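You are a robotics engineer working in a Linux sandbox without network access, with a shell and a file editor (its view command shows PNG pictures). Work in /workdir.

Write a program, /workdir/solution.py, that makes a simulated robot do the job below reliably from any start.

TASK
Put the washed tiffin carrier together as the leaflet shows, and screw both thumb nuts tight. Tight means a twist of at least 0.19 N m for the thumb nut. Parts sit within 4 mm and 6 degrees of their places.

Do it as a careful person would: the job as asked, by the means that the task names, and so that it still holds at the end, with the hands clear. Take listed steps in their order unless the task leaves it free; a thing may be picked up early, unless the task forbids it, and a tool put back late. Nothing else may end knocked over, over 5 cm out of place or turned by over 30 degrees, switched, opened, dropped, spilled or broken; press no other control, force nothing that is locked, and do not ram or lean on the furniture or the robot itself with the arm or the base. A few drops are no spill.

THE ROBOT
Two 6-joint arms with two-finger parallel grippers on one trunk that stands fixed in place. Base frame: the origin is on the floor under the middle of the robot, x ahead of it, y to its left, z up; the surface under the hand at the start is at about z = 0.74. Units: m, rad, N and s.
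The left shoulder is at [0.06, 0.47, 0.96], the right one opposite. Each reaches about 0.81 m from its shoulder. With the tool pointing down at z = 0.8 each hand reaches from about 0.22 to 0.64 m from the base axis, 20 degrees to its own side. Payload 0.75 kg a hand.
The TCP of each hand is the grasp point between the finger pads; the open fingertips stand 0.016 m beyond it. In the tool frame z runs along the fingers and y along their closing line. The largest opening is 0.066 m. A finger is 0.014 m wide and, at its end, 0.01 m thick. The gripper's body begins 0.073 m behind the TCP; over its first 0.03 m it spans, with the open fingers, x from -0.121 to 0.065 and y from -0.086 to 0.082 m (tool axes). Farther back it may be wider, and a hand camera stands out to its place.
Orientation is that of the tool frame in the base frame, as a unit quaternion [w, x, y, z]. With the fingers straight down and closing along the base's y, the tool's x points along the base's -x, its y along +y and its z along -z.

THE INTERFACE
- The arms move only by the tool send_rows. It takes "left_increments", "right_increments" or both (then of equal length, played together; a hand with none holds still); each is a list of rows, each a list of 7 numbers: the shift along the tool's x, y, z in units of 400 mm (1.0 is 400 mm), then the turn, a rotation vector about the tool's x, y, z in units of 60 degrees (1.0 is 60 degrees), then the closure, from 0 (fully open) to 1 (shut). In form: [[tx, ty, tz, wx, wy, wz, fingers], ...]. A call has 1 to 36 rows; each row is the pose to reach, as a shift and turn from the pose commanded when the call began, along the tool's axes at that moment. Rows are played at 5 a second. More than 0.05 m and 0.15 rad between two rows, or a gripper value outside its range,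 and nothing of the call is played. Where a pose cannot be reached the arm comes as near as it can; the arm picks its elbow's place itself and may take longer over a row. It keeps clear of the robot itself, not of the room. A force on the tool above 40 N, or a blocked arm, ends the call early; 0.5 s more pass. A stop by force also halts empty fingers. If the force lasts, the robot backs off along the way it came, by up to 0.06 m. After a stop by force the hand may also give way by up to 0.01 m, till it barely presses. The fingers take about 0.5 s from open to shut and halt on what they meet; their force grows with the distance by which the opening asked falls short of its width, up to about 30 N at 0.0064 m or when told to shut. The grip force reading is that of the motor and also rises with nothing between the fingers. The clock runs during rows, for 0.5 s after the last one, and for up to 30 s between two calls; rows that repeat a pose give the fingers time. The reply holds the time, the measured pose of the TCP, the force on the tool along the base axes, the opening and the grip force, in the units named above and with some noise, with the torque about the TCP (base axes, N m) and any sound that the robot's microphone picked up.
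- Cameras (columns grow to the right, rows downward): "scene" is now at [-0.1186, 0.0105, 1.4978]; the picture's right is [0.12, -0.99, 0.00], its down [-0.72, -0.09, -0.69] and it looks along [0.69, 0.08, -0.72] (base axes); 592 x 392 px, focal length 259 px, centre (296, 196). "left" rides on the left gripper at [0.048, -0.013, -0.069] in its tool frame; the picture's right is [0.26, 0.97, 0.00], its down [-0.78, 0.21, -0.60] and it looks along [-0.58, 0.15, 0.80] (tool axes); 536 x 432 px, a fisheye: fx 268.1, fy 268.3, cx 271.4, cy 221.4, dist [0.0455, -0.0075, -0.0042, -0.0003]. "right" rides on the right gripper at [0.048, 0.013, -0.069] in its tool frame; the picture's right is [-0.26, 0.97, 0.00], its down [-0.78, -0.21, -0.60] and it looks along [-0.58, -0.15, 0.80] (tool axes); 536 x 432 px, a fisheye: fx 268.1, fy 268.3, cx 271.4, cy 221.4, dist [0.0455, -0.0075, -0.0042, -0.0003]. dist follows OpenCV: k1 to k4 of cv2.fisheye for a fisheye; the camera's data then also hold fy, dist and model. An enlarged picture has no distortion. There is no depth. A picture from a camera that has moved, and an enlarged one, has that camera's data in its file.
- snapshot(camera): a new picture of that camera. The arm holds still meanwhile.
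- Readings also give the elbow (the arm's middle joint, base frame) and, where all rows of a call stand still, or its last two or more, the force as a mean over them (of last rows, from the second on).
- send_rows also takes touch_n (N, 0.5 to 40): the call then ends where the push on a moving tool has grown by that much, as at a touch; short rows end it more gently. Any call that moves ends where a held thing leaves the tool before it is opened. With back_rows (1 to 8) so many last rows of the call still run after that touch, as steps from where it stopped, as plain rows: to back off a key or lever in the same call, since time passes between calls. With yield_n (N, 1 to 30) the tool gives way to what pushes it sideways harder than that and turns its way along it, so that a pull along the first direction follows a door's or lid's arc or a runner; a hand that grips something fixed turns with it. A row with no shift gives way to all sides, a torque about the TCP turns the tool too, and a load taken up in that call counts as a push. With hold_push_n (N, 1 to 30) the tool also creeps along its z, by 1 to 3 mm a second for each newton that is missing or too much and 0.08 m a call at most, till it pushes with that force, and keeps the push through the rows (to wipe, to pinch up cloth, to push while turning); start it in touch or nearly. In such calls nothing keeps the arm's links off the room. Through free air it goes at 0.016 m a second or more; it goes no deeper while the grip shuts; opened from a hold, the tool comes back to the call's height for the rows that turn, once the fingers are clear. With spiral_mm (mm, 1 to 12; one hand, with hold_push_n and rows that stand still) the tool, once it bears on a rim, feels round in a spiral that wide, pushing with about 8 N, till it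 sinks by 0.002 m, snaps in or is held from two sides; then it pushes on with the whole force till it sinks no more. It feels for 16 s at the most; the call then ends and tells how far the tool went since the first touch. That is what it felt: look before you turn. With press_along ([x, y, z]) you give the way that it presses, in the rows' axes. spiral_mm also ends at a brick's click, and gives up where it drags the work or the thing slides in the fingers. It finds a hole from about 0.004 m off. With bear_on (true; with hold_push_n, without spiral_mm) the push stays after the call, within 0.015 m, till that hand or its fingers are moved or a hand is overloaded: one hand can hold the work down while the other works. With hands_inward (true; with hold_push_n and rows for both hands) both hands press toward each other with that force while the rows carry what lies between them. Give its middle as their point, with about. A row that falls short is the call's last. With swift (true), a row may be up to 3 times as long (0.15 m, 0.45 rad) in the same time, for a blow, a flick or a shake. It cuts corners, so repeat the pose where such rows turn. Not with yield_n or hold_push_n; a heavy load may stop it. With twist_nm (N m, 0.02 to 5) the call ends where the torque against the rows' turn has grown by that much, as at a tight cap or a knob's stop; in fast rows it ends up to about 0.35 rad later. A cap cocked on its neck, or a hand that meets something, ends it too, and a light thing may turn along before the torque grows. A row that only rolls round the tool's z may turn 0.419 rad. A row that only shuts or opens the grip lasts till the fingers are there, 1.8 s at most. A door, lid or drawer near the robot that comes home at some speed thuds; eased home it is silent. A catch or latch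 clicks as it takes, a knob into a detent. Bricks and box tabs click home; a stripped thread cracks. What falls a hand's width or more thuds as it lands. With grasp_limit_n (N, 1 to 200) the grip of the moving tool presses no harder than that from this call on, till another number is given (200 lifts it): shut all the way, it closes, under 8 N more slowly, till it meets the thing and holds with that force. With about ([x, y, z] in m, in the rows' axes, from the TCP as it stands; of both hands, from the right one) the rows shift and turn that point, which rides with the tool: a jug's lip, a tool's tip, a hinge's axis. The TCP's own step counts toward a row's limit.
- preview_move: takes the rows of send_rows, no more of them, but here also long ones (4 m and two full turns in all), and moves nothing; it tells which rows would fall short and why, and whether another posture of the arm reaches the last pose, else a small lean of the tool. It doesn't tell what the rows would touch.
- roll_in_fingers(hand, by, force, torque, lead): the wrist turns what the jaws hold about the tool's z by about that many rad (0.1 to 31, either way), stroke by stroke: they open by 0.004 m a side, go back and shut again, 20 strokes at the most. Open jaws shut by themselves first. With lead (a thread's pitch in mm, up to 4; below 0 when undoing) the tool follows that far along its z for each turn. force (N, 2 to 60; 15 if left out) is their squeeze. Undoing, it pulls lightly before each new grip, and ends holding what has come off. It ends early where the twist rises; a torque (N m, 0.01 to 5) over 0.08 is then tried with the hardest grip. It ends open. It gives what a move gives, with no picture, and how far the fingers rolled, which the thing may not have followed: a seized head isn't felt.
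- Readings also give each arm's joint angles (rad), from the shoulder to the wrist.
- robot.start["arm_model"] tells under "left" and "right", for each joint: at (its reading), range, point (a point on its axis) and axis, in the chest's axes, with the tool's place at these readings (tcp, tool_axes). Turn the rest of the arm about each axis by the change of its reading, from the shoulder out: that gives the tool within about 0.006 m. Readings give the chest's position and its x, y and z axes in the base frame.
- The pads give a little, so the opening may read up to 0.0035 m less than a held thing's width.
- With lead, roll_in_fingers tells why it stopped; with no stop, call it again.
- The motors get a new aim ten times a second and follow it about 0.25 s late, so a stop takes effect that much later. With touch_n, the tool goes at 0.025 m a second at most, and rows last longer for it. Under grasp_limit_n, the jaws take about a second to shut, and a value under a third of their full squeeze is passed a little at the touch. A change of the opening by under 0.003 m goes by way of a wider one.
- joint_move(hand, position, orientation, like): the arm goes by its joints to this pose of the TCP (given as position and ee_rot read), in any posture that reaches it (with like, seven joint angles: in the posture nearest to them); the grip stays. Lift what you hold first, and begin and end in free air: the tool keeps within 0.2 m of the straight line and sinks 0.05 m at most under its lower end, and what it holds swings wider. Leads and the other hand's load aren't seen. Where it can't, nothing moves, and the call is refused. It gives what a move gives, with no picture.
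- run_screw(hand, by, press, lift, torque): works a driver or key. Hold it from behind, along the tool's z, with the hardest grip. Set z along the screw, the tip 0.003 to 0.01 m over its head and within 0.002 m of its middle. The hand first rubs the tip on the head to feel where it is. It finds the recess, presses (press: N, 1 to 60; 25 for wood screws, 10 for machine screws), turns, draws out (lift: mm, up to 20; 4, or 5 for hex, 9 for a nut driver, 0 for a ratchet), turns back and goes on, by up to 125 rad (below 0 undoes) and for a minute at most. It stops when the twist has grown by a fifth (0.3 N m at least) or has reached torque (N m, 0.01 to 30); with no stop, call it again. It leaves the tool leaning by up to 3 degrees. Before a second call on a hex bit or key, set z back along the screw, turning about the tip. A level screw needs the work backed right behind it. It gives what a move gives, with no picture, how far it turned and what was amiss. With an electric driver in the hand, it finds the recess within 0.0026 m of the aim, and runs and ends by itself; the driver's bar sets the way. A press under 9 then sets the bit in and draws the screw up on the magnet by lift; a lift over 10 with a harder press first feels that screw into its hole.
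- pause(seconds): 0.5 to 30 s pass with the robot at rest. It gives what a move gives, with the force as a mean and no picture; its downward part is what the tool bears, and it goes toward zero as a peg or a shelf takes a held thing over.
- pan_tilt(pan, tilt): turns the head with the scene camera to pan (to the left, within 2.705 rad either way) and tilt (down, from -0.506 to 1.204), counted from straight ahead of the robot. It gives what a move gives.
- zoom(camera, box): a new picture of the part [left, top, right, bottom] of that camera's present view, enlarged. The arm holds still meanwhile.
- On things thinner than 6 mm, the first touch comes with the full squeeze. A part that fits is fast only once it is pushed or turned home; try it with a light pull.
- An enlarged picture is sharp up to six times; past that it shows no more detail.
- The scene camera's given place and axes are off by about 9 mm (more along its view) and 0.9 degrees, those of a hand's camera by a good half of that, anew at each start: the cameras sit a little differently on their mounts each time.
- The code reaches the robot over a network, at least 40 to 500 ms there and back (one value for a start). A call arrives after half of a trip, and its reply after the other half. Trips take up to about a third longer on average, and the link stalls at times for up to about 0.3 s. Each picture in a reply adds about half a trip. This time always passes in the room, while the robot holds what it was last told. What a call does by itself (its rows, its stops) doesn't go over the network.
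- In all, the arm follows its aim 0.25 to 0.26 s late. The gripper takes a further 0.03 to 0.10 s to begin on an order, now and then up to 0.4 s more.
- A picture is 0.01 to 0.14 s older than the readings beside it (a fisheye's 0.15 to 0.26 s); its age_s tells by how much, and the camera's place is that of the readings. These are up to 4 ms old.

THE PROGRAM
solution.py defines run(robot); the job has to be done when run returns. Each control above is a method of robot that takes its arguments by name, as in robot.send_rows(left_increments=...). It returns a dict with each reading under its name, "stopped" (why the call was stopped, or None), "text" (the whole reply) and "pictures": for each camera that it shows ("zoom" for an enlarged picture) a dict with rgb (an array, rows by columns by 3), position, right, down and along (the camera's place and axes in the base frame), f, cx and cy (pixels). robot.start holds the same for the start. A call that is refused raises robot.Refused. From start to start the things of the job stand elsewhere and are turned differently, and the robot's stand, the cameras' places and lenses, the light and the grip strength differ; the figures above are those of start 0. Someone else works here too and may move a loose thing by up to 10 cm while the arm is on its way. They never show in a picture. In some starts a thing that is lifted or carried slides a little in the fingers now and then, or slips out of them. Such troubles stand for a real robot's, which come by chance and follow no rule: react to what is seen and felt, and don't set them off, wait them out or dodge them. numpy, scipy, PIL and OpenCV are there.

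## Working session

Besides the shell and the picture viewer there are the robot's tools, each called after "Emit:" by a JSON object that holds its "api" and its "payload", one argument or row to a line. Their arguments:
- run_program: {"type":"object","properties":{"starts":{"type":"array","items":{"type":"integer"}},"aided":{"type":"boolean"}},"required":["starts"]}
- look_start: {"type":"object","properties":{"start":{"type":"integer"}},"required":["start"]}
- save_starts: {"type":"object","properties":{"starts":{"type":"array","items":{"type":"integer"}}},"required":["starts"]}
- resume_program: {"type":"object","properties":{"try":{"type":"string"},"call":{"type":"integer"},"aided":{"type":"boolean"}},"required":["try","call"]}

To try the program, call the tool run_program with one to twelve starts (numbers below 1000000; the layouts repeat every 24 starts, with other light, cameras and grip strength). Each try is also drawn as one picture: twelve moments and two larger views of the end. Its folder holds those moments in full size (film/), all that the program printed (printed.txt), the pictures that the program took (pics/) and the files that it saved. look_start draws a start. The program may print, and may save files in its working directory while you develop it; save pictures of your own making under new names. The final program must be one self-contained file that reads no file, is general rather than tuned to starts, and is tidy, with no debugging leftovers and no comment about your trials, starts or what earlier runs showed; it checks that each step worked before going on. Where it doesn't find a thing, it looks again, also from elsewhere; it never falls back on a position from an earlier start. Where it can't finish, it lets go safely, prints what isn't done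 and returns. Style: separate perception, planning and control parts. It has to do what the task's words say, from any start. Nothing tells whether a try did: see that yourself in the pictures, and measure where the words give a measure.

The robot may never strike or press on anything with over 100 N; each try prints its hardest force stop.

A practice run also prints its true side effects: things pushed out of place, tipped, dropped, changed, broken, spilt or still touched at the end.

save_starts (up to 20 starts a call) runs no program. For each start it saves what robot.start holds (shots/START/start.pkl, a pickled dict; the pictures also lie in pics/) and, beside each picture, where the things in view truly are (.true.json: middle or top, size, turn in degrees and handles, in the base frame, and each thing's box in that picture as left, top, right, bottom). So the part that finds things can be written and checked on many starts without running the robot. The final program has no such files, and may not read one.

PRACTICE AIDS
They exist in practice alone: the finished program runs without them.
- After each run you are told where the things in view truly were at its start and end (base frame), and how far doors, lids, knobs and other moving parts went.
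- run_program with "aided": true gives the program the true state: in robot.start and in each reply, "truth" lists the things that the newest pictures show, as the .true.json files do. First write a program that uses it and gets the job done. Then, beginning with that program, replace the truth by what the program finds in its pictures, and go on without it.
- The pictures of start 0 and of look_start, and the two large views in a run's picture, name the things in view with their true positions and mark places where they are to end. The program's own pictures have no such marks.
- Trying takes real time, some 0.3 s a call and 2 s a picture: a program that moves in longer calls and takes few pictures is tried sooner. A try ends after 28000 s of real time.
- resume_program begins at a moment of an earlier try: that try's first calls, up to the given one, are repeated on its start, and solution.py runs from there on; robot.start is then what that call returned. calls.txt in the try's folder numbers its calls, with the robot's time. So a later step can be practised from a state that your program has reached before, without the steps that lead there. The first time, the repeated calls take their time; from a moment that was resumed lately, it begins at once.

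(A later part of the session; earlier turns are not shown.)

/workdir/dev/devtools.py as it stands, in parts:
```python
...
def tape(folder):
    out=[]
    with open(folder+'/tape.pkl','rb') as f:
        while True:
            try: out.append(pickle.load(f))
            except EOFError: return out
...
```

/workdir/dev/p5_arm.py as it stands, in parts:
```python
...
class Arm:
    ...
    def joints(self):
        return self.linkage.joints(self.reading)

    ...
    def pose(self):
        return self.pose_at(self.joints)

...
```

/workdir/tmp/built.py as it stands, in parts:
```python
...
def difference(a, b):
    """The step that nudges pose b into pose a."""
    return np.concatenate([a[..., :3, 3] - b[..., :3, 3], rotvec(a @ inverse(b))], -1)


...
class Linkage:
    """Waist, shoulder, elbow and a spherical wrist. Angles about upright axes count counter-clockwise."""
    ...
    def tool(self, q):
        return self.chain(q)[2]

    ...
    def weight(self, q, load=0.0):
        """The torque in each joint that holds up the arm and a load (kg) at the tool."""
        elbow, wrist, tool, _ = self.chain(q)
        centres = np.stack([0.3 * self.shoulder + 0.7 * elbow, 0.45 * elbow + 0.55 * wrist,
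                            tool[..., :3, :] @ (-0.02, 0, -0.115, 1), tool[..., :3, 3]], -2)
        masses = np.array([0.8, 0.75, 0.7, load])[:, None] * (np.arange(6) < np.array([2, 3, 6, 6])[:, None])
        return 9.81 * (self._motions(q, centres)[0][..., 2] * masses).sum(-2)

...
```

```bash
cd /workdir; grep -v -e picture -e ' obs ' runs/026_start24/log.txt | sed -n '/#30[0-9]/,/#52[0-9]/p' | cut -c1-170
```

```text
 856.0 #303 look    0.6   -0.9   10.2 | -1.61   0.95  -0.00 miss 1.1 mouth 6 [0.7  0.79]
 864.0 #307 look    0.6   -0.1   11.1 |  2.46  -1.71   0.14 miss 0.6 mouth 6 [0.74 0.8 ]
 872.0 #311 look   -0.1    0.8   -0.4 | -1.80  -0.40   0.40 miss 0.8 mouth 6 [0.75 0.82]
 883.9 #316 look   -0.3    1.0   -0.4 |  0.54   0.02  -0.03 miss 1.0 mouth 6 [0.81 0.82]
 883.9 #316    truth thumb nut [0.37, 0.089, 0.933] -32.0 0 [0.925, 0.942]
 883.9 #316    truth carrier frame [0.369, 0.015, 0.841] -91.0 0 [0.75, 0.931]
 897.4 #322 stack [0.81 0.82] nut z 174.3
 897.4 #322    truth thumb nut [0.37, 0.089, 0.933] -32.0 0 [0.925, 0.942]
 897.4 #322    truth carrier frame [0.369, 0.015, 0.841] -91.0 0 [0.75, 0.931]
 906.3 #326 stack [0.74 0.81] nut z 174.3
 906.3 #326    truth thumb nut [0.37, 0.089, 0.933] -32.0 0 [0.925, 0.942]
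 906.3 #326    truth carrier frame [0.369, 0.015, 0.841] -91.0 0 [0.75, 0.931]
 906.3 #326 at nut    0.5    0.3    1.0 |  0.32   0.05   0.02
 934.3 #332 stack [0.74 0.81] nut z 173.1
 934.3 #332    truth thumb nut [0.37, 0.09, 0.932] -21.0 0 [0.924, 0.941]
 934.3 #332    truth carrier frame [0.369, 0.016, 0.841] -91.0 0 [0.75, 0.931]
 934.3 #332 at nut   -0.9   -1.6    1.1 |  0.35   0.09  -0.23
 964.6 #339 stack [0.75 0.81] nut z 172.0
 964.6 #339    truth thumb nut [0.368, 0.091, 0.931] -8.0 0 [0.923, 0.94]
 964.6 #339    truth carrier frame [0.368, 0.017, 0.841] -90.0 0 [0.75, 0.931]
 964.6 #339 at nut    0.3   -2.0   -0.1 | -0.05  -0.19  -0.93
 994.4 #346 stack [0.76 0.81] nut z 171.0
 994.4 #346    truth thumb nut [0.367, 0.093, 0.93] 6.0 0 [0.922, 0.939]
 994.4 #346    truth carrier frame [0.367, 0.019, 0.841] -90.0 0 [0.75, 0.931]
 994.4 #346 at nut   -0.6   -1.9    2.7 |  0.08   0.05  -0.55
1024.7 #353 stack [0.75 0.81] nut z 170.2
1024.7 #353    truth thumb nut [0.367, 0.094, 0.929] 17.0 0 [0.921, 0.938]
1024.7 #353    truth carrier frame [0.366, 0.02, 0.841] -90.0 0 [0.75, 0.931]
1024.7 #353 at nut    0.1   -1.2    0.8 |  0.11  -0.04  -0.39
1055.7 #361 stack [0.76 0.82] nut z 169.3
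1055.7 #361    truth thumb nut [0.367, 0.095, 0.928] 33.0 0 [0.92, 0.937]
1055.7 #361    truth carrier frame [0.366, 0.021, 0.841] -91.0 0 [0.75, 0.931]
1055.7 #361 ===== nut
1055.7 #361 checkpoint 361 13:36:29 cpu 498
1078.8 #367 nut 0.44 [ 0.516 -0.097  0.755] [-0.5   0.5   0.71]
1078.8 #367    truth thumb nut [0.506, -0.085, 0.758] 38.0 0 [0.75, 0.767]
1094.1 #374 nut 0.67 [ 0.506 -0.085  0.751] [0. 0. 1.]
1094.1 #374    truth thumb nut [0.506, -0.085, 0.758] 38.0 0 [0.75, 0.767]
1101.4 #375 at grasp   -0.7    1.1   -0.6 |  0.08   0.07  -0.14
1102.6 #376 gripped 0.0245 33.3   -0.8   -0.1   -0.7 | -0.19   0.04  -0.07
1105.1 #379 in hand 0.0245   -1.0   -0.6   -0.5 |  0.93   2.90   0.08
1105.1 #379    truth thumb nut [0.504, -0.085, 0.798] 39.0 1 [0.789, 0.807]
1121.6 #384 look   -0.2   -0.6   22.9 | -4.06   5.86   0.27 miss 0.7 mouth 6 [0.66 0.81]
1132.9 #388 look    0.7   -0.6    8.9 |  0.55   0.66   0.01 miss 0.9 mouth 6 [0.67 0.82]
1143.5 #392 look    1.2    0.0    6.3 |  0.13   0.18  -0.15 miss 1.2 mouth 6 [0.67 0.82]
1154.2 #396 look    0.2    0.9   10.0 | -0.15   0.61  -0.08 miss 0.9 mouth 6 [0.68 0.82]
1164.8 #400 look    1.7    0.9    6.1 |  1.44  -3.60   0.11 miss 1.9 mouth 6 [0.67 0.82]
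1175.2 #404 look   -2.1   -0.9   11.4 | -1.15   2.59   0.01 miss 2.3 mouth 6 [0.67 0.82]
1186.5 #408 look    0.7    0.4   12.0 |  0.66  -2.07   0.03 miss 0.8 mouth 6 [0.68 0.82]
1197.4 #412 look   -1.3    0.1   -0.4 | -0.84   4.88   0.42 miss 1.3 mouth 6 [0.64 0.82]
1210.2 #417 look   -0.3    0.3   -0.1 |  0.67   0.67   0.01 miss 0.4 mouth 6 [0.77 0.82]
1210.2 #417    truth thumb nut [0.365, -0.054, 0.933] 70.0 0 [0.925, 0.942]
1210.2 #417    truth carrier frame [0.366, 0.02, 0.841] -91.0 0 [0.75, 0.931]
1224.1 #423 stack [0.74 0.82] nut z 174.8
1224.1 #423    truth thumb nut [0.365, -0.054, 0.933] 70.0 0 [0.925, 0.942]
1224.1 #423    truth carrier frame [0.366, 0.02, 0.841] -91.0 0 [0.75, 0.931]
1234.0 #427 stack [0.68 0.8 ] nut z 174.3
1234.0 #427    truth thumb nut [0.365, -0.054, 0.933] 70.0 0 [0.925, 0.942]
1234.0 #427    truth carrier frame [0.366, 0.02, 0.841] -91.0 0 [0.75, 0.931]
1234.0 #427 at nut   -1.1   -0.3   -1.2 | -0.21  -0.05  -0.05
1265.0 #434 stack [0.7  0.81] nut z 173.7
1265.0 #434    truth thumb nut [0.365, -0.056, 0.932] 78.0 0 [0.924, 0.941]
1265.0 #434    truth carrier frame [0.367, 0.018, 0.841] -92.0 0 [0.75, 0.931]
1265.0 #434 at nut   -0.5    1.7    1.0 | -0.23  -0.00   0.22
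1294.0 #441 stack [0.72 0.8 ] nut z 172.6
1294.0 #441    truth thumb nut [0.365, -0.058, 0.931] 87.0 0 [0.923, 0.94]
1294.0 #441    truth carrier frame [0.368, 0.016, 0.841] -93.0 0 [0.75, 0.931]
1294.0 #441 at nut   -0.4    1.6    1.0 | -0.09  -0.19   0.59
1324.6 #448 stack [0.72 0.8 ] nut z 171.1
1324.6 #448    truth thumb nut [0.365, -0.061, 0.93] 104.0 0 [0.922, 0.939]
1324.6 #448    truth carrier frame [0.37, 0.013, 0.841] -93.0 0 [0.75, 0.931]
1324.6 #448 at nut   -0.3    2.5    1.6 |  0.12  -0.33   0.05
1355.5 #455 stack [0.71 0.8 ] nut z 170.5
1355.5 #455    truth thumb nut [0.366, -0.062, 0.929] 115.0 0 [0.921, 0.938]
1355.5 #455    truth carrier frame [0.37, 0.012, 0.841] -93.0 0 [0.75, 0.931]
1355.5 #455 at nut   -0.3    1.3    2.2 |  0.03   0.06  -0.15
1390.3 #464 stack [0.75 0.82] nut z 169.7
1390.3 #464    truth thumb nut [0.365, -0.064, 0.929] 128.0 0 [0.92, 0.937]
1390.3 #464    truth carrier frame [0.371, 0.01, 0.841] -94.0 0 [0.75, 0.931]
1390.3 #464 ===== tighten
1390.3 #464 checkpoint 464 13:48:53 cpu 635
1406.5 #469 stack [0.76 0.78] nut z 170.0
1406.5 #469    truth thumb nut [0.377, 0.084, 0.928] 29.0 0 [0.92, 0.937]
1406.5 #469    truth carrier frame [0.371, 0.01, 0.841] -94.0 0 [0.75, 0.931]
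1413.0 #472 stack [0.78 0.75] nut z 170.5
1413.0 #472    truth thumb nut [0.377, 0.084, 0.928] 29.0 0 [0.92, 0.937]
1413.0 #472    truth carrier frame [0.371, 0.01, 0.841] -94.0 0 [0.75, 0.931]
1413.0 #472 at nut    0.5   -1.0    0.8 | -0.17  -0.55  -0.75
1422.4 #477 stack [0.75 0.82] nut z 169.5
1422.4 #477    truth thumb nut [0.365, -0.063, 0.929] 128.0 0 [0.92, 0.937]
1422.4 #477    truth carrier frame [0.371, 0.01, 0.841] -95.0 0 [0.75, 0.931]
1429.0 #480 stack [0.69 0.8 ] nut z 168.7
1429.0 #480    truth thumb nut [0.365, -0.063, 0.929] 128.0 0 [0.92, 0.937]
1429.0 #480    truth carrier frame [0.371, 0.01, 0.841] -95.0 0 [0.75, 0.931]
1429.0 #480 at nut   -0.0   -1.8   -1.0 | -0.29  -0.18  -0.26
1439.2 #485 TROUBLE send_rows was refused: row 1 steps farther than a row can; nothing moved
1459.1 #494 stack at [0.37  0.01  0.753] 0.84
1459.1 #494 ===== tighten
1459.1 #494 checkpoint 494 13:51:16 cpu 651
1474.3 #499 stack [0.75 0.77] nut z 169.9
1474.3 #499    truth thumb nut [0.377, 0.084, 0.928] 30.0 0 [0.92, 0.937]
1474.3 #499    truth carrier frame [0.371, 0.011, 0.841] -95.0 0 [0.75, 0.931]
1480.8 #502 stack [0.78 0.75] nut z 170.4
1480.8 #502    truth thumb nut [0.377, 0.084, 0.928] 30.0 0 [0.92, 0.937]
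1480.8 #502    truth carrier frame [0.371, 0.011, 0.841] -95.0 0 [0.75, 0.931]
1480.8 #502 at nut    0.6    0.1    0.4 | -0.11  -0.05  -0.60
1489.2 #507 stack [0.77 0.82] nut z 169.3
1489.2 #507    truth thumb nut [0.365, -0.063, 0.929] 128.0 0 [0.92, 0.937]
1489.2 #507    truth carrier frame [0.371, 0.011, 0.841] -95.0 0 [0.75, 0.931]
1495.2 #510 stack [0.7  0.79] nut z 169.0
1495.2 #510    truth thumb nut [0.365, -0.063, 0.929] 128.0 0 [0.92, 0.937]
1495.2 #510    truth carrier frame [0.371, 0.01, 0.841] -95.0 0 [0.75, 0.931]
1495.2 #510 at nut    0.6   -1.1   -0.6 | -0.11  -0.01  -0.23
1502.8 #514 TROUBLE send_rows was refused: row 1 steps farther than a row can; nothing moved
1522.5 #523 stack at [0.371 0.01  0.753] 0.84
```

```bash
cd /workdir; grep -v -e picture -e ' obs ' -e 'truth carrier' -e checkpoint runs/026_start39/log.txt | sed -n '1,/#427/p' | cut -c1-130 | grep -v 'truth food'
```

```text
   0.9 #2 mount left    5.3   -3.0   -6.5 | -0.12   0.22  -0.13 0.8513944840920015
   8.5 #5 mount right   -0.7   -4.6    0.0 |  0.51   0.01  -0.50 0.8565933805858919
  81.2 #31 ===== frame
  81.2 #31 ===== aside handle
 123.2 #35 at grasp    1.1   -0.5    1.3 | -0.05  -0.27   0.18
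 124.4 #36 gripped 0.0025 24.0    0.7   -0.6    1.2 | -0.02  -0.27   0.08
 126.8 #39 in hand 0.0025    0.5    0.3    0.6 |  0.70   1.10   0.33
 126.8 #39    truth carrying handle [0.636, -0.122, 0.79] -82.0 93 [0.775, 0.806]
 152.7 #47 put down 0.77    0.4    1.0   -1.3 |  0.63  -0.36  -0.10
 152.7 #47    truth carrying handle [0.351, 0.033, 0.762] -1.0 93 [0.747, 0.776]
 176.0 #52 at grasp   -0.0   -0.9    0.1 | -0.14   0.06   0.12
 177.1 #53 gripped 0.0022 24.1   -0.1   -0.5    0.1 |  0.20   0.27   0.14
 179.5 #56 in hand 0.0022   -0.5    0.8    0.9 |  0.08   1.06   0.79
 179.5 #56    truth carrying handle [0.351, 0.032, 0.803] -1.0 93 [0.787, 0.818]
 203.6 #64 put down 0.76    1.2    0.4    1.3 |  0.02  -0.40   0.15
 203.6 #64    truth carrying handle [0.496, 0.383, 0.776] 179.0 0 [0.74, 0.812]
 224.5 #69 at grasp   -0.2   -0.1    1.7 | -0.18   0.05   0.24
 225.7 #70 gripped 0.0052 23.6   -0.3    1.7    1.5 |  0.31   0.00   0.08
 228.1 #73 in hand 0.0052    4.2   -0.6    1.2 |  0.08   0.60   0.38
 245.7 #81 put down 0.84   -1.1   -3.7    0.6 |  0.01  -0.16   0.31
 245.7 #81 ===== tin
 276.0 #85 at grasp   -0.6    1.3    0.2 |  0.09   0.03  -0.12
 277.1 #86 gripped 0.0046 23.5   -0.6    0.9    0.2 | -0.07  -0.01  -0.11
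 279.5 #89 in hand 0.0046   -1.3    1.2   -0.1 | -0.83  -0.04  -2.07
 296.6 #94 look   -1.2    0.4  188.6 | -0.21   0.13   0.18 miss 1.4 mouth 136 [0.74 0.85]
 306.2 #98 look    0.5   -0.6  139.4 | -0.51  -0.25   0.13 miss 0.6 mouth 136 [0.73 0.84]
 315.9 #102 look    0.9   -0.8  124.3 |  0.13  -0.29   0.21 miss 1.4 mouth 136 [0.73 0.84]
 332.9 #108 look   -1.3    0.8    0.8 | -0.06  -0.10   0.06 miss 1.7 mouth 136 [0.76 0.84]
 332.9 #108 ===== tin
 360.4 #115 at grasp   -0.5   -0.3    0.8 |  0.01  -0.01   0.06
 361.6 #116 gripped 0.0035 23.6   -0.2   -0.7    0.9 | -0.15  -0.05   0.06
 364.0 #119 in hand 0.0035    1.6    2.0    2.0 | -0.10   0.32   1.24
 383.4 #124 look   -0.9   -1.5  142.3 |  0.52  -0.36  -2.97 miss 5.9 mouth 86 [0.65 0.84]
 394.6 #128 look    0.3    0.4   89.8 |  0.68  -0.21   0.19 miss 0.4 mouth 86 [0.67 0.84]
 402.4 #132 look   -4.0   -0.9   79.3 |  0.99   5.56  -0.74 miss 2.6 mouth 86 [0.68 0.84]
 412.9 #136 look    0.8   -0.7   87.6 |  0.59  -0.31  -0.31 miss 1.7 mouth 86 [0.68 0.84]
 423.0 #140 look   -0.3    0.1   88.8 |  0.27  -0.13   0.06 miss 0.4 mouth 86 [0.68 0.84]
 432.3 #144 look   -3.7   -0.8   80.2 |  0.29   4.91  -0.20 miss 1.3 mouth 86 [0.74 0.84]
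 443.0 #148 look    1.4   -1.9   89.4 |  0.29  -0.45   2.17 miss 5.0 mouth 86 [0.73 0.84]
 452.6 #152 look    0.8   -0.8   88.8 |  0.20  -0.23  -1.80 miss 3.4 mouth 86 [0.73 0.84]
 462.7 #156 look    1.0    0.8   87.8 |  0.26  -0.36   2.06 miss 3.3 mouth 86 [0.73 0.84]
 470.9 #160 look    2.8    1.4   87.8 |  0.44  -0.75   0.20 miss 2.6 mouth 86 [0.74 0.84]
 480.0 #164 look    1.7    0.8   89.6 |  0.22  -0.37   0.22 miss 1.7 mouth 86 [0.74 0.84]
 480.0 #164 TROUBLE the tin did not go on to the rods
 494.5 #169 stack at [0.36  0.005 0.752] 0.81
 522.6 #180 put down 0.75   -0.5    0.2    0.2 | -0.21  -0.10   0.32
 530.5 #184 stack at [0.36  0.005 0.752] 0.82
 530.5 #190 ===== tin
 564.5 #194 at grasp   -1.0    0.1    0.3 |  0.13   0.11   0.33
 565.7 #195 gripped 0.0049 23.8   -0.7   -0.2    0.4 | -0.03  -0.04   0.07
 568.1 #198 in hand 0.0048   -0.6   -1.5    0.9 |  0.64   0.20   0.78
 588.4 #203 look    0.6    0.7  138.0 |  0.45  -0.24   0.09 miss 0.7 mouth 86 [0.75 0.84]
 598.9 #207 look    0.7    0.5   89.6 |  0.18   0.10  -0.02 miss 0.8 mouth 86 [0.75 0.84]
 609.4 #211 look    0.9   -0.1   73.2 |  0.32  -0.12  -0.61 miss 1.4 mouth 86 [0.75 0.84]
 624.7 #217 look    0.0   -0.5    0.1 |  0.21   0.07   0.74 miss 1.6 mouth 86 [0.8  0.84]
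 624.7 #217 ===== tin
 648.3 #222 at grasp    0.1    1.0    0.0 |  0.16  -0.20  -0.06
 649.5 #223 gripped 0.0038 24.1    0.1    0.5    0.2 | -0.08  -0.11   0.16
 651.8 #226 in hand 0.0038    1.5    0.9    1.0 |  0.05   0.31   1.06
 668.6 #231 look    2.4   -0.5   91.4 |  0.21  -0.63  -2.55 miss 4.4 mouth 36 [0.67 0.83]
 679.5 #235 look    0.7    1.0   38.6 |  0.29   0.29   0.20 miss 1.4 mouth 36 [0.68 0.84]
 688.3 #239 look    0.5   -1.1   36.2 | -1.57   0.24   0.18 miss 0.7 mouth 36 [0.68 0.84]
 697.6 #243 look    1.6    2.1   38.4 |  1.21  -0.59  -0.85 miss 2.7 mouth 36 [0.68 0.83]
 707.2 #247 look    1.6    0.2   39.8 | -0.11  -0.34   0.04 miss 1.4 mouth 36 [0.68 0.84]
 716.9 #251 look    1.3   -1.2   36.3 | -1.88   0.30  -0.17 miss 1.5 mouth 36 [0.69 0.83]
 727.5 #255 look   -1.4    0.8   37.6 |  0.92  -0.21  -0.86 miss 2.0 mouth 36 [0.68 0.84]
 738.4 #259 look    0.0   -0.2   38.9 |  0.18  -0.15  -0.25 miss 0.6 mouth 36 [0.68 0.83]
 748.8 #263 look   -4.8   -1.2   29.6 |  0.78   5.52  -0.88 miss 3.1 mouth 36 [0.69 0.83]
 760.1 #267 look    2.1   -1.1   37.3 |  0.55  -0.41  -0.10 miss 2.4 mouth 36 [0.69 0.83]
 770.3 #271 look    3.0   -0.5   37.4 |  0.08  -0.79  -0.18 miss 2.6 mouth 36 [0.7  0.83]
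 780.5 #275 look    0.8    0.3   39.3 |  0.00  -0.09  -0.04 miss 0.9 mouth 36 [0.68 0.84]
 788.7 #279 look    0.1   -1.4   36.0 | -1.90   0.28   0.11 miss 0.4 mouth 36 [0.68 0.83]
 788.7 #279 TROUBLE the tin did not go on to the rods
 804.1 #284 stack at [0.36  0.003 0.752] 0.81
 832.2 #295 put down 0.76    0.6    0.6   -0.1 |  0.01  -0.21   0.28
 838.6 #299 stack at [0.36  0.003 0.752] 0.82
 838.6 #304 ===== tin
 871.8 #308 at grasp    0.8    0.9   -0.4 | -0.01  -0.16   0.00
 873.0 #309 gripped 0.0036 24.0   -0.2    0.5   -0.1 |  0.04   0.09  -0.14
 875.4 #312 in hand 0.0036    1.1   -1.9    0.1 |  0.52  -0.37  -2.59
 893.0 #317 look   -0.7   -0.5   90.0 |  0.29   0.31  -0.10 miss 1.0 mouth 36 [0.74 0.84]
 904.2 #321 look    2.1    0.9   39.3 | -0.12  -0.27   0.36 miss 2.3 mouth 36 [0.75 0.84]
 915.4 #325 look    1.4   -0.9   37.2 |  0.56  -0.12  -0.08 miss 1.9 mouth 36 [0.75 0.83]
 926.0 #329 look    2.0    0.5   39.0 | -0.10  -0.01   0.26 miss 2.2 mouth 36 [0.76 0.84]
 936.7 #333 look    0.5    1.3   39.6 |  0.15  -0.16  -0.19 miss 1.5 mouth 36 [0.75 0.84]
 946.6 #337 look    1.6    0.2   37.3 |  0.37  -0.31  -0.18 miss 1.5 mouth 36 [0.74 0.83]
 956.9 #341 look    2.1    1.3   38.8 | -0.05  -0.44   0.16 miss 2.3 mouth 36 [0.75 0.84]
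 967.8 #345 look    1.1   -0.0   40.0 |  0.16  -0.06  -0.09 miss 1.1 mouth 36 [0.76 0.84]
 977.8 #349 look    1.2    0.3   24.6 | -0.13  -0.09  -0.07 miss 1.2 mouth 36 [0.75 0.83]
 992.4 #355 look   -1.4   -0.2    0.9 |  0.25   0.11   0.31 miss 1.5 mouth 36 [0.79 0.83]
 992.4 #355 ===== lid
1017.5 #360 at grasp    0.1    1.0   -0.1 | -0.08  -0.13   0.07
1018.6 #361 gripped 0.0229 24.1    0.0    1.0   -0.1 | -0.08  -0.13   0.07
1021.0 #364 in hand 0.0229   -0.8   -0.3   -0.1 | -0.45  -0.31   0.03
1021.0 #364    truth tin lid [0.325, -0.372, 0.806] -69.0 0 [0.789, 0.822]
1038.9 #369 look   -0.1   -1.7   35.6 |  0.64   1.71  -0.14 miss 1.7 mouth 12 [0.81 0.83]
1046.8 #373 look    2.1    0.7   16.5 |  0.40   0.06   0.30 miss 2.2 mouth 12 [0.81 0.83]
1056.1 #377 look   -0.7    0.6   12.9 | -0.04  -0.01   0.04 miss 0.9 mouth 12 [0.8  0.83]
1065.3 #381 look    0.1   -0.5    1.6 | -0.11   0.25   0.20 miss 0.5 mouth 12 [0.8  0.83]
1079.0 #387 look   -0.3   -1.8   -0.6 | -0.47   1.49   0.00 miss 1.8 mouth 12 [0.84 0.83]
1079.0 #387    truth tin lid [0.36, 0.0, 0.921] 81.0 0 [0.905, 0.937]
1079.0 #387 ===== handle
1102.2 #392 at grasp    1.2   -0.8   -0.2 |  0.06  -0.04  -0.33
1103.5 #393 gripped 0.0146 23.3    1.4   -0.6    0.1 |  0.06  -0.04  -0.34
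1105.9 #396 in hand 0.0146    0.1    0.5   -0.7 |  0.11  -0.94   0.25
1105.9 #396    truth carrying handle [0.497, 0.383, 0.815] 179.0 1 [0.778, 0.851]
1121.0 #401 look   -0.7   -1.7   30.5 |  1.22   1.29   0.47 miss 2.4 mouth 16 [0.73 0.83]
1130.2 #405 look   -1.4    0.6   19.8 |  0.15   0.16   0.28 miss 1.7 mouth 16 [0.73 0.83]
1141.5 #409 look   -0.8    0.3   19.7 |  0.06   0.11  -0.06 miss 0.9 mouth 16 [0.73 0.83]
1150.5 #413 look   -0.8   -0.3    3.1 | -0.03   0.22   0.11 miss 0.9 mouth 16 [0.73 0.82]
1164.8 #419 look    0.9    0.8    0.5 | -0.03   0.02  -0.02 miss 1.2 mouth 16 [0.79 0.81]
1164.8 #419    truth carrying handle [0.359, -0.002, 0.951] 89.0 0 [0.915, 0.987]
1164.8 #419 ===== nut
1189.0 #425 nut 0.72 [ 0.528 -0.216  0.75 ] [0. 0. 1.]
1189.0 #425    truth thumb nut [0.523, -0.221, 0.758] 148.0 0 [0.75, 0.767]
1195.2 #426 at grasp   -1.4   -0.7   -1.3 | -0.36   0.33   0.09
1196.4 #427 gripped 0.0 16.3   -0.7   -0.5   -1.0 | -0.18   0.03  -0.00
```

```bash
cd /workdir; grep -v -e picture -e ' obs ' -e 'truth' -e checkpoint runs/026_start26/log.txt | sed -n '1,/#290/p' | cut -c1-130
```

```text
   1.0 #2 mount left   -3.3   -1.7    4.5 | -0.08  -0.08  -0.07 0.8565836957072598
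   6.6 #5 mount right   -3.8    8.5   -0.6 | -0.03  -0.01   0.04 0.8570446576106263
  93.4 #33 ===== frame
 133.9 #37 at grasp   -0.4    0.1    0.4 |  0.24   0.06   0.31
 135.3 #38 gripped 0.0055 30.6   -0.5   -0.7    0.6 | -0.09  -0.07   0.30
 138.0 #41 in hand 0.0055    0.6   -0.2    0.7 |  0.14   0.09   0.37
 158.6 #49 put down 0.83   -3.1    3.2    1.4 |  0.14  -0.11  -0.14
 158.6 #49 ===== tin
 206.8 #54 at grasp   -0.2   -0.9   -0.4 | -0.07  -0.07  -0.10
 208.2 #55 gripped 0.0048 31.1   -0.3   -0.8   -0.2 | -0.07  -0.07  -0.10
 210.8 #58 in hand 0.0047   -0.8    1.8    0.3 | -1.48  -0.07  -3.17
 228.3 #63 look   -0.2    1.2  190.3 | -0.10   0.10  -3.39 miss 5.7 mouth 136 [0.74 0.83]
 237.6 #67 look    0.1    0.9  139.4 |  0.16   0.13  -0.81 miss 1.8 mouth 136 [0.74 0.84]
 247.6 #71 look   -0.1    0.8  139.6 |  0.10  -0.07  -1.37 miss 2.5 mouth 136 [0.73 0.84]
 256.7 #75 look    0.4    1.1  140.7 |  0.13   0.00   1.60 miss 3.1 mouth 136 [0.74 0.84]
 268.2 #79 look   -0.7    1.3  138.3 |  0.07   0.17   0.39 miss 1.8 mouth 136 [0.73 0.84]
 280.0 #83 look    0.4    0.9  138.7 |  0.09  -0.07   0.47 miss 1.5 mouth 136 [0.74 0.84]
 290.4 #87 look   -0.1    0.9  139.9 |  0.03  -0.13  -0.67 miss 1.7 mouth 136 [0.73 0.84]
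 301.1 #91 look    1.4    0.2  139.1 |  0.08  -0.22  -0.19 miss 1.3 mouth 136 [0.74 0.84]
 312.1 #95 look   -0.5    0.3  123.9 |  0.03   0.12  -0.47 miss 0.9 mouth 136 [0.75 0.84]
 330.1 #101 look   -0.1   -1.4    0.3 |  0.05   0.08   0.39 miss 1.9 mouth 136 [0.76 0.83]
 330.1 #101 ===== tin
 358.3 #106 at grasp    0.4    0.8   -1.6 |  0.08   0.12   0.00
 359.7 #107 gripped 0.0045 31.0    0.4    0.3   -1.4 | -0.01   0.04   0.25
 362.3 #110 in hand 0.0043   -3.1   -0.7   -1.4 |  0.30   0.16   3.08
 383.5 #115 look   -1.6    0.3  137.3 |  0.12   0.11  -0.99 miss 2.1 mouth 86 [0.73 0.82]
 395.5 #119 look    0.8    0.6   90.1 |  0.15   0.15   0.01 miss 1.0 mouth 86 [0.73 0.82]
 404.9 #123 look   -0.1    0.6   73.7 |  0.44   0.12   0.01 miss 0.3 mouth 86 [0.73 0.83]
 422.0 #129 look   -0.1   -0.2   -0.0 |  0.39   0.05   0.65 miss 1.3 mouth 86 [0.77 0.83]
 422.0 #129 ===== tin
 447.6 #134 at grasp   -0.8    0.1    0.3 |  0.09   0.08  -0.19
 449.0 #135 gripped 0.0046 30.8   -0.7   -0.1    0.5 | -0.01   0.13  -0.19
 451.6 #138 in hand 0.0046   -3.3   -1.4    0.5 |  0.19  -0.43   0.09
 469.2 #143 look   -0.7    0.1   90.5 |  0.12   0.45   0.12 miss 0.4 mouth 36 [0.74 0.82]
 481.8 #147 look    0.2    0.0   40.7 | -0.42  -0.56  -3.31 miss 4.6 mouth 36 [0.74 0.83]
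 494.1 #151 look   -3.0    0.9   40.6 | -0.26   0.45   0.52 miss 3.2 mouth 36 [0.74 0.83]
 506.4 #155 look   -0.6    0.9   40.3 | -0.20   0.11  -0.01 miss 1.1 mouth 36 [0.74 0.82]
 517.1 #159 look    0.0    0.5   24.9 | -0.29   0.03  -0.04 miss 0.7 mouth 36 [0.74 0.83]
 532.6 #165 look    1.4    0.0    0.4 | -0.15  -0.17   0.35 miss 1.4 mouth 36 [0.78 0.82]
 532.6 #165 ===== lid
 559.3 #170 at grasp   -0.4   -0.2   -0.9 | -0.22   0.02   0.22
 560.8 #171 gripped 0.0225 31.2   -1.5    0.4   -0.7 | -0.00   0.18  -0.09
 563.4 #174 in hand 0.0225   -0.9    0.1   -1.0 |  0.47   0.06  -0.17
 578.9 #179 look   -0.9   -0.4   40.5 |  0.72  -0.91   0.01 miss 1.0 mouth 12 [0.8 0.8]
 589.7 #183 look   -2.7   -1.1   15.9 | -0.20   0.35   0.34 miss 2.9 mouth 12 [0.82 0.79]
 600.1 #187 look    2.3   -1.4   16.2 | -0.24  -0.29   0.22 miss 2.7 mouth 12 [0.82 0.79]
 611.5 #191 look    0.4   -1.2   14.9 | -0.24   0.05  -0.03 miss 1.2 mouth 12 [0.82 0.8 ]
 621.7 #195 look    0.1    0.8    0.3 |  0.54  -0.35  -0.07 miss 0.8 mouth 12 [0.81 0.8 ]
 635.9 #201 look    1.1    0.4   -0.8 |  1.17  -1.18   0.15 miss 1.2 mouth 12 [0.84 0.8 ]
 635.9 #201 ===== handle
 663.2 #206 at grasp    0.9   -0.0    1.5 | -0.27  -0.11   0.18
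 664.6 #207 gripped 0.0146 31.1    1.1    0.1    1.5 | -0.26  -0.29   0.03
 667.2 #210 in hand 0.0146    2.0   -1.6   -1.1 |  1.42   1.19  -0.27
 684.5 #215 look   -1.7   -0.2   27.4 | -0.26   0.32  -0.50 miss 1.9 mouth 16 [0.71 0.81]
 695.0 #219 look   -0.3    1.3   18.5 |  0.18  -0.28   0.12 miss 1.5 mouth 16 [0.71 0.83]
 706.6 #223 look    0.4    0.9   18.5 |  0.28  -0.22   0.15 miss 1.2 mouth 16 [0.72 0.82]
 717.7 #227 look    1.0   -0.4    6.0 | -0.19  -1.03   0.27 miss 1.3 mouth 16 [0.71 0.82]
 731.0 #233 look    0.0    0.4   -0.2 | -0.12   0.27  -0.20 miss 0.6 mouth 16 [0.79 0.81]
 731.0 #233 ===== nut
 758.0 #240 nut 0.70 [0.615 0.123 0.74 ] [0. 0. 1.]
 765.7 #241 at grasp    3.2    1.8    3.1 | -0.02  -0.21   0.28
 767.1 #242 gripped 0.024 30.8    3.0    0.7    3.1 | -0.14  -0.46   0.09
 769.7 #245 in hand 0.024   -1.6   -0.1    0.9 |  0.62  -0.52   0.36
 787.3 #250 look   -1.7   -0.6   20.6 | -0.28   1.24  -0.07 miss 1.8 mouth 6 [0.66 0.81]
 798.6 #254 look   -1.0    0.8   10.4 |  0.48  -0.55   0.04 miss 1.3 mouth 6 [0.68 0.81]
 810.5 #258 look   -1.5   -0.2   11.7 |  0.72   0.23  -0.07 miss 1.5 mouth 6 [0.72 0.82]
 822.5 #262 look   -1.5   -2.2    9.7 | -0.67   0.53  -0.19 miss 2.6 mouth 6 [0.71 0.82]
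 834.6 #266 look   -1.0    1.0   10.6 |  0.36   0.14   0.11 miss 1.4 mouth 6 [0.67 0.82]
 846.2 #270 look   -0.8   -1.0    9.9 |  0.07  -0.69  -0.29 miss 1.3 mouth 6 [0.73 0.81]
 857.1 #274 look   -1.4    0.8   10.0 |  0.67   1.28  -0.05 miss 1.6 mouth 6 [0.69 0.81]
 868.3 #278 look   -0.4    0.8    9.0 | -0.67   0.15   0.13 miss 0.9 mouth 6 [0.67 0.82]
 879.2 #282 look   -0.1    0.4   -0.4 | -0.30   0.38  -0.56 miss 0.4 mouth 6 [0.7  0.82]
 891.5 #287 look    0.0    0.1   -0.5 | -0.84   0.15   0.09 miss 0.1 mouth 6 [0.77 0.83]
 904.6 #293 stack [0.82 0.82] nut z 174.3
 913.5 #297 stack [0.74 0.81] nut z 173.9
 913.5 #297 at nut    0.3    2.4   -0.2 |  0.25  -0.10   0.07
 944.1 #304 stack [0.72 0.81] nut z 173.0
 944.1 #304 at nut    0.2   -0.5   -0.4 |  0.12   0.10  -0.50
 973.4 #310 stack [0.71 0.8 ] nut z 171.9
 973.4 #310 at nut   -0.3   -2.5    0.6 | -0.24   0.10  -0.23
1005.2 #317 stack [0.73 0.81] nut z 170.9
1005.2 #317 at nut    0.4   -0.9    1.2 | -0.11  -0.14  -0.55
1037.2 #324 stack [0.71 0.81] nut z 169.6
1037.2 #324 at nut   -0.4   -1.6    0.5 |  0.06  -0.21  -0.22
1072.0 #333 stack [0.74 0.81] nut z 169.1
1072.0 #333 ===== nut
1072.0 #333 TROUBLE no hand can bring the nut to its place
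1096.2 #338 stack at [0.342 0.018 0.753] 0.84
1096.2 #338 ===== nut
1096.2 #338 TROUBLE no hand can bring the nut to its place
1096.2 #341 stack at [0.342 0.018 0.753] 0.84
1096.2 #341 ===== nut
1096.2 #341 TROUBLE no hand can bring the nut to its place
1096.2 #344 stack at [0.342 0.018 0.753] 0.84
1096.2 #344 ===== nut
1096.2 #344 TROUBLE no hand can bring the nut to its place
1096.2 #347 stack at [0.342 0.018 0.753] 0.84
1096.2 #347 ===== nut
1096.2 #347 TROUBLE no hand can bring the nut to its place
```

```bash
cd /workdir/dev; cat > t_exec.py <<'E'
import sys,pickle; from p9_job import *
np.set_printoptions(linewidth=200,suppress=True,precision=1)
def load(run):
    T=DEV.tape('/workdir/runs/'+run); st=T[0][2]; out=[]
    LK={n:Linkage(st['arm_model'][n],st['chest position']) for n in('left','right')}; cmd={}
    def rd(r,n):
        w,x,y,z=r[n+'_ee_rot']; return LK[n].joints(pose(r[n+'_position'],Rotation.from_quat([x,y,z,w]).as_matrix()))
    for i,(name,a,r) in enumerate(T):
        if name=='joint_move':
            w,x,y,z=a['orientation']; cmd[a['hand']]=pose(a['position'],Rotation.from_quat([x,y,z,w]).as_matrix())
        if name=='send_rows':
            n='left' if 'left_increments' in a else 'right'; rows=np.array(a[n+'_increments'])
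            C=cmd[n]@pose(rows[:,:3]*0.4,rot(rows[:,3:6]*60*DEG)); Q=LK[n].joints(C); q0=LK[n].joints(cmd[n]); cmd[n]=C[-1]
            prev=[t[2] for t in T[:i] if n+'_position' in t[2]][-1]
            nxt=[t[2] for t in T[i+1:] if n+'_position' in t[2]]
            out.append(dict(i=i,n=n,Q=Q,q0=q0,before=rd(prev,n),after=rd(r,n),later=rd(nxt[min(1,len(nxt)-1)],n) if nxt else None,t=r['time_s'],LK=LK[n],w=r[n+'_gripper_width'],clos=rows[-1,6],force=r[n+'_force']))
    return out
if __name__=='__main__':
    for d in load(sys.argv[1]):
        if not int(sys.argv[2])<=d['i']<=int(sys.argv[3]) or len(d['Q'])<4: continue
        L=d['LK']; load_=float(sys.argv[4]); Q=d['Q']; g=Q[-1]-Arm.SAG*L.weight(Q[-1],load_)
        lead=Q[-2]-Q[-1]; trav=(Q[-2]-Q[max(0,len(Q)-7)])
        print(d['i'],d['n'][0],len(Q),'lead',lead*1e3,'trav',(trav*1e3).round(0),'res',(d['after']-g)*1e3,'mm',difference(L.tool(d['after']),L.tool(g))[:3]*1e3,'creep',difference(L.tool(d['later']),L.tool(d['after']))[:3]*1e3)
E
python t_exec.py 026_start24 218 312 0.01; python t_exec.py 026_start39 226 350 0.12
```

```text
218 r 19 lead [   6.5    2.5    2.2   -0.3   -6.5 -100.6] trav [-33. -13. -11.   1.  32. 503.] res [  0.1   7.3   9.9   0.8  -2.9 -14.7] mm [-1.3 -1.8 -5.5] creep [118.7  99.    6.3]
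219 r 19 lead [-5.2 13.6 -8.1  2.7  2.2  4.8] trav [ -15.   86. -134.    1.   51.  237.] res [-1.7  1.2 -5.6  1.2  9.7 -4.3] mm [ 0.  -1.   1.1] creep [ -1.2  -2.3 -13.7]
220 l 26 lead [-5.2  8.5  8.4  3.3 -2.2 -4.8] trav [-142.    2.   23.   99.  -64. -162.] res [ 7.4  8.3 -1.1  5.3 -7.  -2.6] mm [ 2.4 -0.7 -2.7] creep [-0.4  0.8  0.4]
224 r 8 lead [ 5.2 13.4  8.1 -2.7 -2.2 -4.8] trav [ 11.  30.  35.  -6. -38. -10.] res [ 0.7  7.7 -4.3 -0.6  9.4 -3.6] mm [-0.8 -0.6 -2.6] creep [0.3 0.4 1. ]
228 r 10 lead [ 5.2 13.5  8.1  2.6 -2.2 -4.8] trav [ 10.  29.  57.   0. -48.  -2.] res [ 2.8  1.7  0.7 -0.6 -2.8 -0.4] mm [-0.8  1.1 -1.1] creep [ 1.7 -0.9  1.1]
232 r 9 lead [-5.2 13.5  8.1  2.6 -2.2 -4.8] trav [ -0.   2.  60.   1. -51. -12.] res [1.6 3.6 0.3 0.8 2.6 1.2] mm [-1.1  0.1 -1.9] creep [-0.8 -1.8 -1.3]
236 r 10 lead [-5.2 13.5  8.1  2.6 -2.2 -4.8] trav [ -0.   2.  58.   0. -48.  -3.] res [-0.8  0.7  1.7  1.  -0.6  3.3] mm [ 0.  -0.3 -0.9] creep [-0.9 -0.7  0.3]
240 r 9 lead [ 5.2 13.5  8.1  2.6 -2.2 -4.8] trav [ 10.  30.  61.   0. -52.  -4.] res [ 2.2 -2.2 12.7 -0.6 -2.3 -0.9] mm [-2.3 -1.2 -2.6] creep [ 2.9  1.3 -3.1]
244 r 10 lead [-5.2 13.5  8.1  2.7 -2.2 -4.8] trav [-11.  29.  58.   6. -49. -12.] res [-2.1  4.6 -8.8 -0.4  7.8 -1.8] mm [ 1.1 -0.4  0.2] creep [ 0.6  0.1 -6.6]
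248 r 8 lead [ 5.2 13.5  8.1 -2.7 -2.2  4.8] trav [  4.   1.  23.  -9. -29.   2.] res [-3.8 -9.3 -2.1  3.9  3.2 -0.2] mm [ 0.9 -0.7  5.5] creep [ 1.2 -0.5 64.7]
253 r 11 lead [-5.2 13.4 -8.  -2.7  2.2  4.8] trav [ -0.  13. -99.  -0.  86.   1.] res [ 0.5  1.  -1.3 -3.9  3.8  3. ] mm [ 0.1 -0.7 -0.2] creep [ -39.2 -562.7   11.9]
257 l 26 lead [ 5.2 -8.3 -8.4 -2.6  2.2  4.8] trav [ 312.   -5.  -50. -222.  142.  359.] res [-1.6 -4.7  2.6 -1.3 -1.4 -0.6] mm [-0.2 -1.   0.7] creep [0.3 0.6 0.3]
258 r 26 lead [-5.2 -7.9  8.4 -2.7 -2.2 -4.8] trav [-189.  -99.  138.   -1.  -37. -397.] res [  3.    5.5 -10.1  -3.5   3.4  10.1] mm [ 1.9 -0.9  1.3] creep [-0.8  0.5 -0.7]
266 l 22 lead [-5.2 11.2 -7.  -2.5 -2.2 -4.8] trav [-153.  146.  -69.  -26.  -58. -136.] res [-2.3  3.9 -4.6 -1.2 -3.3  1.3] mm [ 0.3 -2.1 -0.6] creep [-14.6   3.  -63.6]
270 l 11 lead [-5.2 11.5  6.3 -2.5 -2.2  4.8] trav [-12.  46.  19. -16. -65.  12.] res [ 1.2 -1.7  2.8 -0.1 -1.7  0.9] mm [0.1 0.7 0.1] creep [ 2.   0.1 41.5]
272 l 9 lead [  0.  -11.2  -6.8   2.5   2.2  -4.8] trav [ -0. -46.  -8.  10.  52. -17.] res [ 1.7 -3.4 -2.4  3.3  3.5  1.5] mm [ 1.3 -0.   1.7] creep [143.4 -55.4 154.7]
275 l 17 lead [ 5.2 12.4 -8.2 -2.6  2.2 -4.8] trav [  37.  174. -247.   -6.   25. -217.] res [-3.3  1.1 -3.6  0.7  1.3 -1.7] mm [-0.7 -1.4  0.5] creep [  1.2   0.1 -10.1]
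276 r 27 lead [ 5.2  8.6  8.5 -3.4 -2.2  4.8] trav [146.   5.  15. -90. -53. 154.] res [ 1.2  3.5 -1.7  1.7  0.5 -3.3] mm [-0.5  0.7 -1. ] creep [ 0.6 -0.1  1.2]
280 l 8 lead [-5.2 12.2  8.2 -2.6 -2.2  4.8] trav [ -0.  33.  29.  -8. -36.  10.] res [ -0.4   6.8 -12.1   0.6   6.8   3.3] mm [ 1.1 -1.3  0.3] creep [-1.6  1.   0.8]
284 l 9 lead [-5.2 12.1  8.2 -2.6 -2.2  4.8] trav [-10.  35.  35.  -4. -48.  12.] res [-1.4  0.3 -4.   1.   6.1  3.6] mm [-0.6 -0.3  0.9] creep [ 1.9 -0.9 -6.4]
288 l 9 lead [-5.2 12.2  8.2 -2.6 -2.2  4.8] trav [ -0.  34.  50.  -9. -47.  21.] res [-1.   2.7 -6.2 -0.9  9.4  3.5] mm [-0.8 -0.4  0.5] creep [ 2.7  2.2 -1.3]
292 l 8 lead [ 5.2 12.2  8.1 -2.6 -2.2  4.8] trav [  2.   6.  21.  -6. -27.   6.] res [ 1.8 -7.6 -9.8 -3.7  5.9  2.1] mm [ 1.3 -1.1  6.8] creep [-0.4  2.3  4. ]
296 l 10 lead [ 5.2 12.1  8.2 -2.5 -2.2  4.8] trav [ 10.  35.  49.  -9. -46.  21.] res [ 5.1  4.6 -8.9  3.1  9.6 -1.2] mm [2.4 1.6 0.2] creep [-0.8 -1.8  0.6]
300 l 9 lead [ 5.2 12.2  8.2 -2.5 -2.2  4.8] trav [ 11.  10.  51.  -4. -47.  21.] res [ 1.2  2.7 -3.1  1.9  3.9 -0.7] mm [ 0.7  0.6 -0.5] creep [ -1.   -0.6 -10.2]
304 l 9 lead [ 5.2 12.4  8.1 -2.5 -2.2  4.8] trav [ 10.  10.  50.  -8. -45.  20.] res [ 0.2  2.  -5.3  2.1  0.8  0. ] mm [ 1.2 -0.5  0.6] creep [ -0.7   1.5 -11.9]
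308 l 8 lead [  5.2 -12.2   8.1  -2.6  -2.2   4.8] trav [  1. -15.  55. -11. -69.  22.] res [ 1.4 -0.9 -0.4 -2.8  4.4 -3. ] mm [-0.4  0.5  0.6] creep [ 4.1 18.8 61.3]
227 l 20 lead [-5.2 14.3 -8.6  2.9 -2.2 -4.8] trav [-123.   80.  -71.    0.   -4. -340.] res [ 1.4 -4.5  6.3  5.2  3.5  1.2] mm [0.6 2.6 0.5] creep [ -2.3  -3.6 -52.5]
228 r 24 lead [ 5.2  7.8  7.6 -3.6 -2.2  4.8] trav [ 192.    8.   34. -111.  -37.  216.] res [-0.6  3.3  1.4  2.4 -0.7 -3.2] mm [ 0.1 -0.5 -1.9] creep [0.  0.6 2.1]
232 l 12 lead [ 5.2 14.3  8.6 -2.9 -2.2 -4.8] trav [ 11.   6.  42.  -0. -49.  -1.] res [-0.4  1.3  5.4 -1.2 -3.1 -1.5] mm [-0.7  0.4 -2.3] creep [-0.7  0.9  0.5]
236 l 8 lead [-5.2 14.4  8.6  2.9 -2.2  0. ] trav [ -1.   8.  13.   5. -20.   0.] res [ -2.6 -15.   -2.8   5.5   5.8  -1.1] mm [-0.2 -0.2  8.7] creep [0.  0.6 4.3]
240 l 10 lead [ 5.2 14.4  8.6 -2.9 -2.2  4.8] trav [  0.   5.  58.  -0. -51.   0.] res [-1.9 -2.1  9.4  3.4  2.1  0.8] mm [-1.4  2.1 -1.7] creep [ 1.2 -2.1 -5.1]
244 l 9 lead [ 5.2 14.3  8.6 -2.9 -2.2  4.8] trav [ 11.  34.  56.  -5. -50.   8.] res [ 0.4 -1.1  7.5  3.7 -4.9 -1.3] mm [ 0.5  1.1 -1.6] creep [-0.6 -3.5 -0.9]
248 l 8 lead [ 5.2 14.3  8.6 -2.9 -2.2  4.8] trav [  1.   6.  18.  -3. -27.   1.] res [ -3.3 -17.4   1.7   7.1   1.2  -1.2] mm [-0.3 -0.2  8.7] creep [-0.2 -1.7  4.6]
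252 l 10 lead [ 5.2 14.4  8.6 -2.8 -2.2  4.8] trav [  0.   5.  59.  -0. -51.   1.] res [-2.1  7.1 -5.1  1.3  2.9 -1. ] mm [-0.5 -0.8 -2.2] creep [  0.9  -0.4 -10.5]
256 l 10 lead [ 5.2 14.4  8.6 -2.9 -2.2  4.8] trav [ 11.  34.  54.  -6. -46.  10.] res [ 1.3  3.9  0.5 -1.6 -2.3  2.7] mm [ 0.4 -0.1 -2.2] creep [ 0.9  0.7 -1.1]
260 l 8 lead [-5.2 14.4  8.6  2.9 -2.2 -4.8] trav [ -1.   3.  23.   1. -28.  -4.] res [-1.  -2.5 -2.   4.2 -5.  -5.9] mm [ 1.  -1.3  2. ] creep [-0.8  2.2  9.4]
264 l 11 lead [ 5.2 14.7  8.5  3.  -2.2 -4.8] trav [ 11.   5.  59.   0. -50.  -3.] res [ 4.   2.6  5.2  3.3 -0.8  2.7] mm [ 2.   2.2 -2.8] creep [-2.1 -1.7  1. ]
268 l 10 lead [ 5.2 14.7  8.5  3.  -2.2 -4.8] trav [ 11.  34.  55.   0. -46.  -3.] res [ 1.4  1.8  9.8  3.8 -2.5 -0.6] mm [ 0.6  2.2 -3.7] creep [-1.  -3.7 -3.6]
272 l 10 lead [ 5.2 14.6  8.5  3.  -2.2 -4.8] trav [ 11.  33.  56.   6. -46.  -3.] res [-0.4  3.4  0.3  1.   1.8  0.1] mm [-0.2  0.5 -1.8] creep [ 0.5 -0.9 46.8]
276 l 8 lead [ 0.  14.7  8.5  0.  -2.2 -4.8] trav [  0.   6.  18.  -0. -25.  -2.] res [ -4.5 -10.8  -7.6   8.1   7.6  -2.4] mm [-0.3 -1.1  8.1] creep [ 0.4  0.7 52.2]
280 l 10 lead [-0.  14.6 -8.6  0.   2.2  4.8] trav [ -0.  33. -80.   0.  76.   6.] res [ 1.3  0.1  6.7  1.3 -1.8 -0.3] mm [ 0.5  1.2 -2. ] creep [ 183.4  266.8 -148.8]
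281 r 24 lead [-5.2 -7.8 -8.4  2.7  2.2 -4.8] trav [-365.  -13.  -64.  212.   71. -410.] res [ 4.2 -3.4 -2.  -3.1 -2.2  5.3] mm [0.9 0.2 1.6] creep [-0.2 -0.2  0.3]
288 l 21 lead [ 5.2 13.4  8.2 -2.7 -2.2  4.8] trav [  95.   49.  119.   -6. -186.  301.] res [-1.8  2.3 -2.5  2.6 -2.7 -3.6] mm [ 0.9 -1.  -0.3] creep [ -0.2   0.7 -39.3]
291 l 11 lead [ 5.2 13.6  7.8  2.7 -2.2 -4.8] trav [  0.  29.   6.   6. -34. -11.] res [ 2.1 -3.1  0.1  2.2 -0.5 -0.9] mm [1.1 0.9 1.5] creep [-4.1  1.8 64.9]
293 l 11 lead [ -5.2 -12.3  -7.8  -2.7   2.2   4.8] trav [ -1. -43. -13.  -2.  57.   1.] res [ 0.7 -1.3 -1.7  1.  -2.   3.5] mm [ 1.2 -0.1  1.1] creep [-142.8  339.7  172.8]
296 l 19 lead [ 5.2 -8.1  8.4 -2.6  2.2  4.8] trav [ 165. -106.   36.   -5.   89.  132.] res [-6.   2.7  0.7  1.1 -3.9 -7. ] mm [ 1.5 -1.2 -1. ] creep [ 130.  -334.2 -174.7]
306 l 32 lead [-5.2 12.7 -7.4 -2.8 -2.2  4.8] trav [-73.  61. -33. -11. -13. 178.] res [-1.2 -3.2  0.7  3.3 -1.2 -0.2] mm [ 0.3 -0.   1.2] creep [-14.2  -1.9 -63.4]
308 l 11 lead [-5.2 12.7  6.9 -2.7 -2.2  4.8] trav [ -6.  32.  29.  -5. -62.   4.] res [ 2.1 -1.2 -0.4  0.8 -3.1  1.9] mm [1.3 0.6 0.5] creep [-0.2 -0.4 38.5]
310 l 9 lead [  0.  -13.2  -7.6   2.8   2.2  -4.8] trav [ -0. -35. -14.   3.  48.  -7.] res [ 0.5  4.5 -1.6 -1.2 -2.2  2.3] mm [ 0.4 -0.1 -1.7] creep [-155.  -302.7  155.7]
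313 l 21 lead [-5.2 14.5 -9.3  2.5 -2.2 -4.8] trav [-104.   68.  -59.   15.  -65. -334.] res [ 0.5  2.3 -2.7  0.7 -3.2  1.6] mm [ 0.9 -0.9 -0.2] creep [ -0.5   2.6 -51.6]
314 r 25 lead [ 5.2  7.8 -7.6 -3.6 -2.2  4.8] trav [158.  70.  -4. -95. -56. 196.] res [ 0.8 -2.6 -4.1  3.9  2.  -8.4] mm [-0.3  0.5  1.7] creep [-0.1  0.8  0.9]
318 l 12 lead [ 5.2 14.5  9.2 -2.5 -2.2  4.8] trav [ 11.   9.  35.  -6. -44.  11.] res [ 2.3  0.3  6.4 -0.7 -3.1 -1.5] mm [ 0.6  1.4 -2.2] creep [-0.8  0.2 -0.2]
322 l 9 lead [ 5.2 14.6  9.2 -2.5 -2.2  4.8] trav [  1.  37.  52.  -1. -47.   3.] res [ 0.9  1.3  7.7 -1.9 -2.8 -1.2] mm [-0.5  1.3 -3.2] creep [-1.6 -1.   1.4]
326 l 10 lead [ 5.2 14.5  9.2 -2.5 -2.2  4.8] trav [ 11.  37.  51.  -6. -45.  11.] res [  1.8  -4.   14.6  -0.2 -10.9   1.8] mm [ 0.2  1.7 -2.3] creep [-0.2 -0.2 -1.8]
330 l 10 lead [-0.  14.5  9.2 -2.5 -2.2  4.8] trav [  0.   8.  50.  -1. -43.   1.] res [-0.5  2.5  0.8 -2.4  2.5  3.9] mm [-0.9  0.4 -1.8] creep [ 0.   1.3 -0.3]
334 l 9 lead [ 5.2 14.6  9.2 -2.5 -2.2  4.8] trav [  0.  38.  52.  -6. -47.  11.] res [ 0.1 -0.2 11.3 -0.7 -5.1  1.7] mm [-0.9  1.6 -3.5] creep [ 0.6 -0.5  2.5]
338 l 10 lead [ 5.2 14.5  9.2 -2.5 -2.2  4.8] trav [ 11.  37.  51.  -6. -45.  11.] res [0.9 0.4 3.7 0.6 3.9 0.6] mm [-0.2  1.8 -1.7] creep [  0.9  -0.8 -14.5]
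342 l 10 lead [ 5.2 14.6  9.2 -2.5 -2.2  4.8] trav [  0.  37.  50.  -1. -44.   1.] res [ 0.1 -2.6 10.3  0.6 -8.3  0.5] mm [-0.3  0.9 -1.7] creep [  0.4  -2.6 -38.5]
346 l 8 lead [-5.2 14.6  9.1  2.5 -2.2 -4.8] trav [ -1.   8.  16.   1. -26.  -2.] res [ 0.4  2.3 -0.7  2.   4.3 -4. ] mm [ 0.2  0.9 -1.2] creep [  0.4  -2.9 -23.2]
350 l 8 lead [ 5.2 14.7  9.  -2.5 -2.2  4.8] trav [  1.  21.  26.  -3. -47.   2.] res [-0.8 -5.7 -6.3  0.2  2.8 -2.1] mm [ 0.3 -1.7  5.1] creep [-2.6 13.7 63.5]
```

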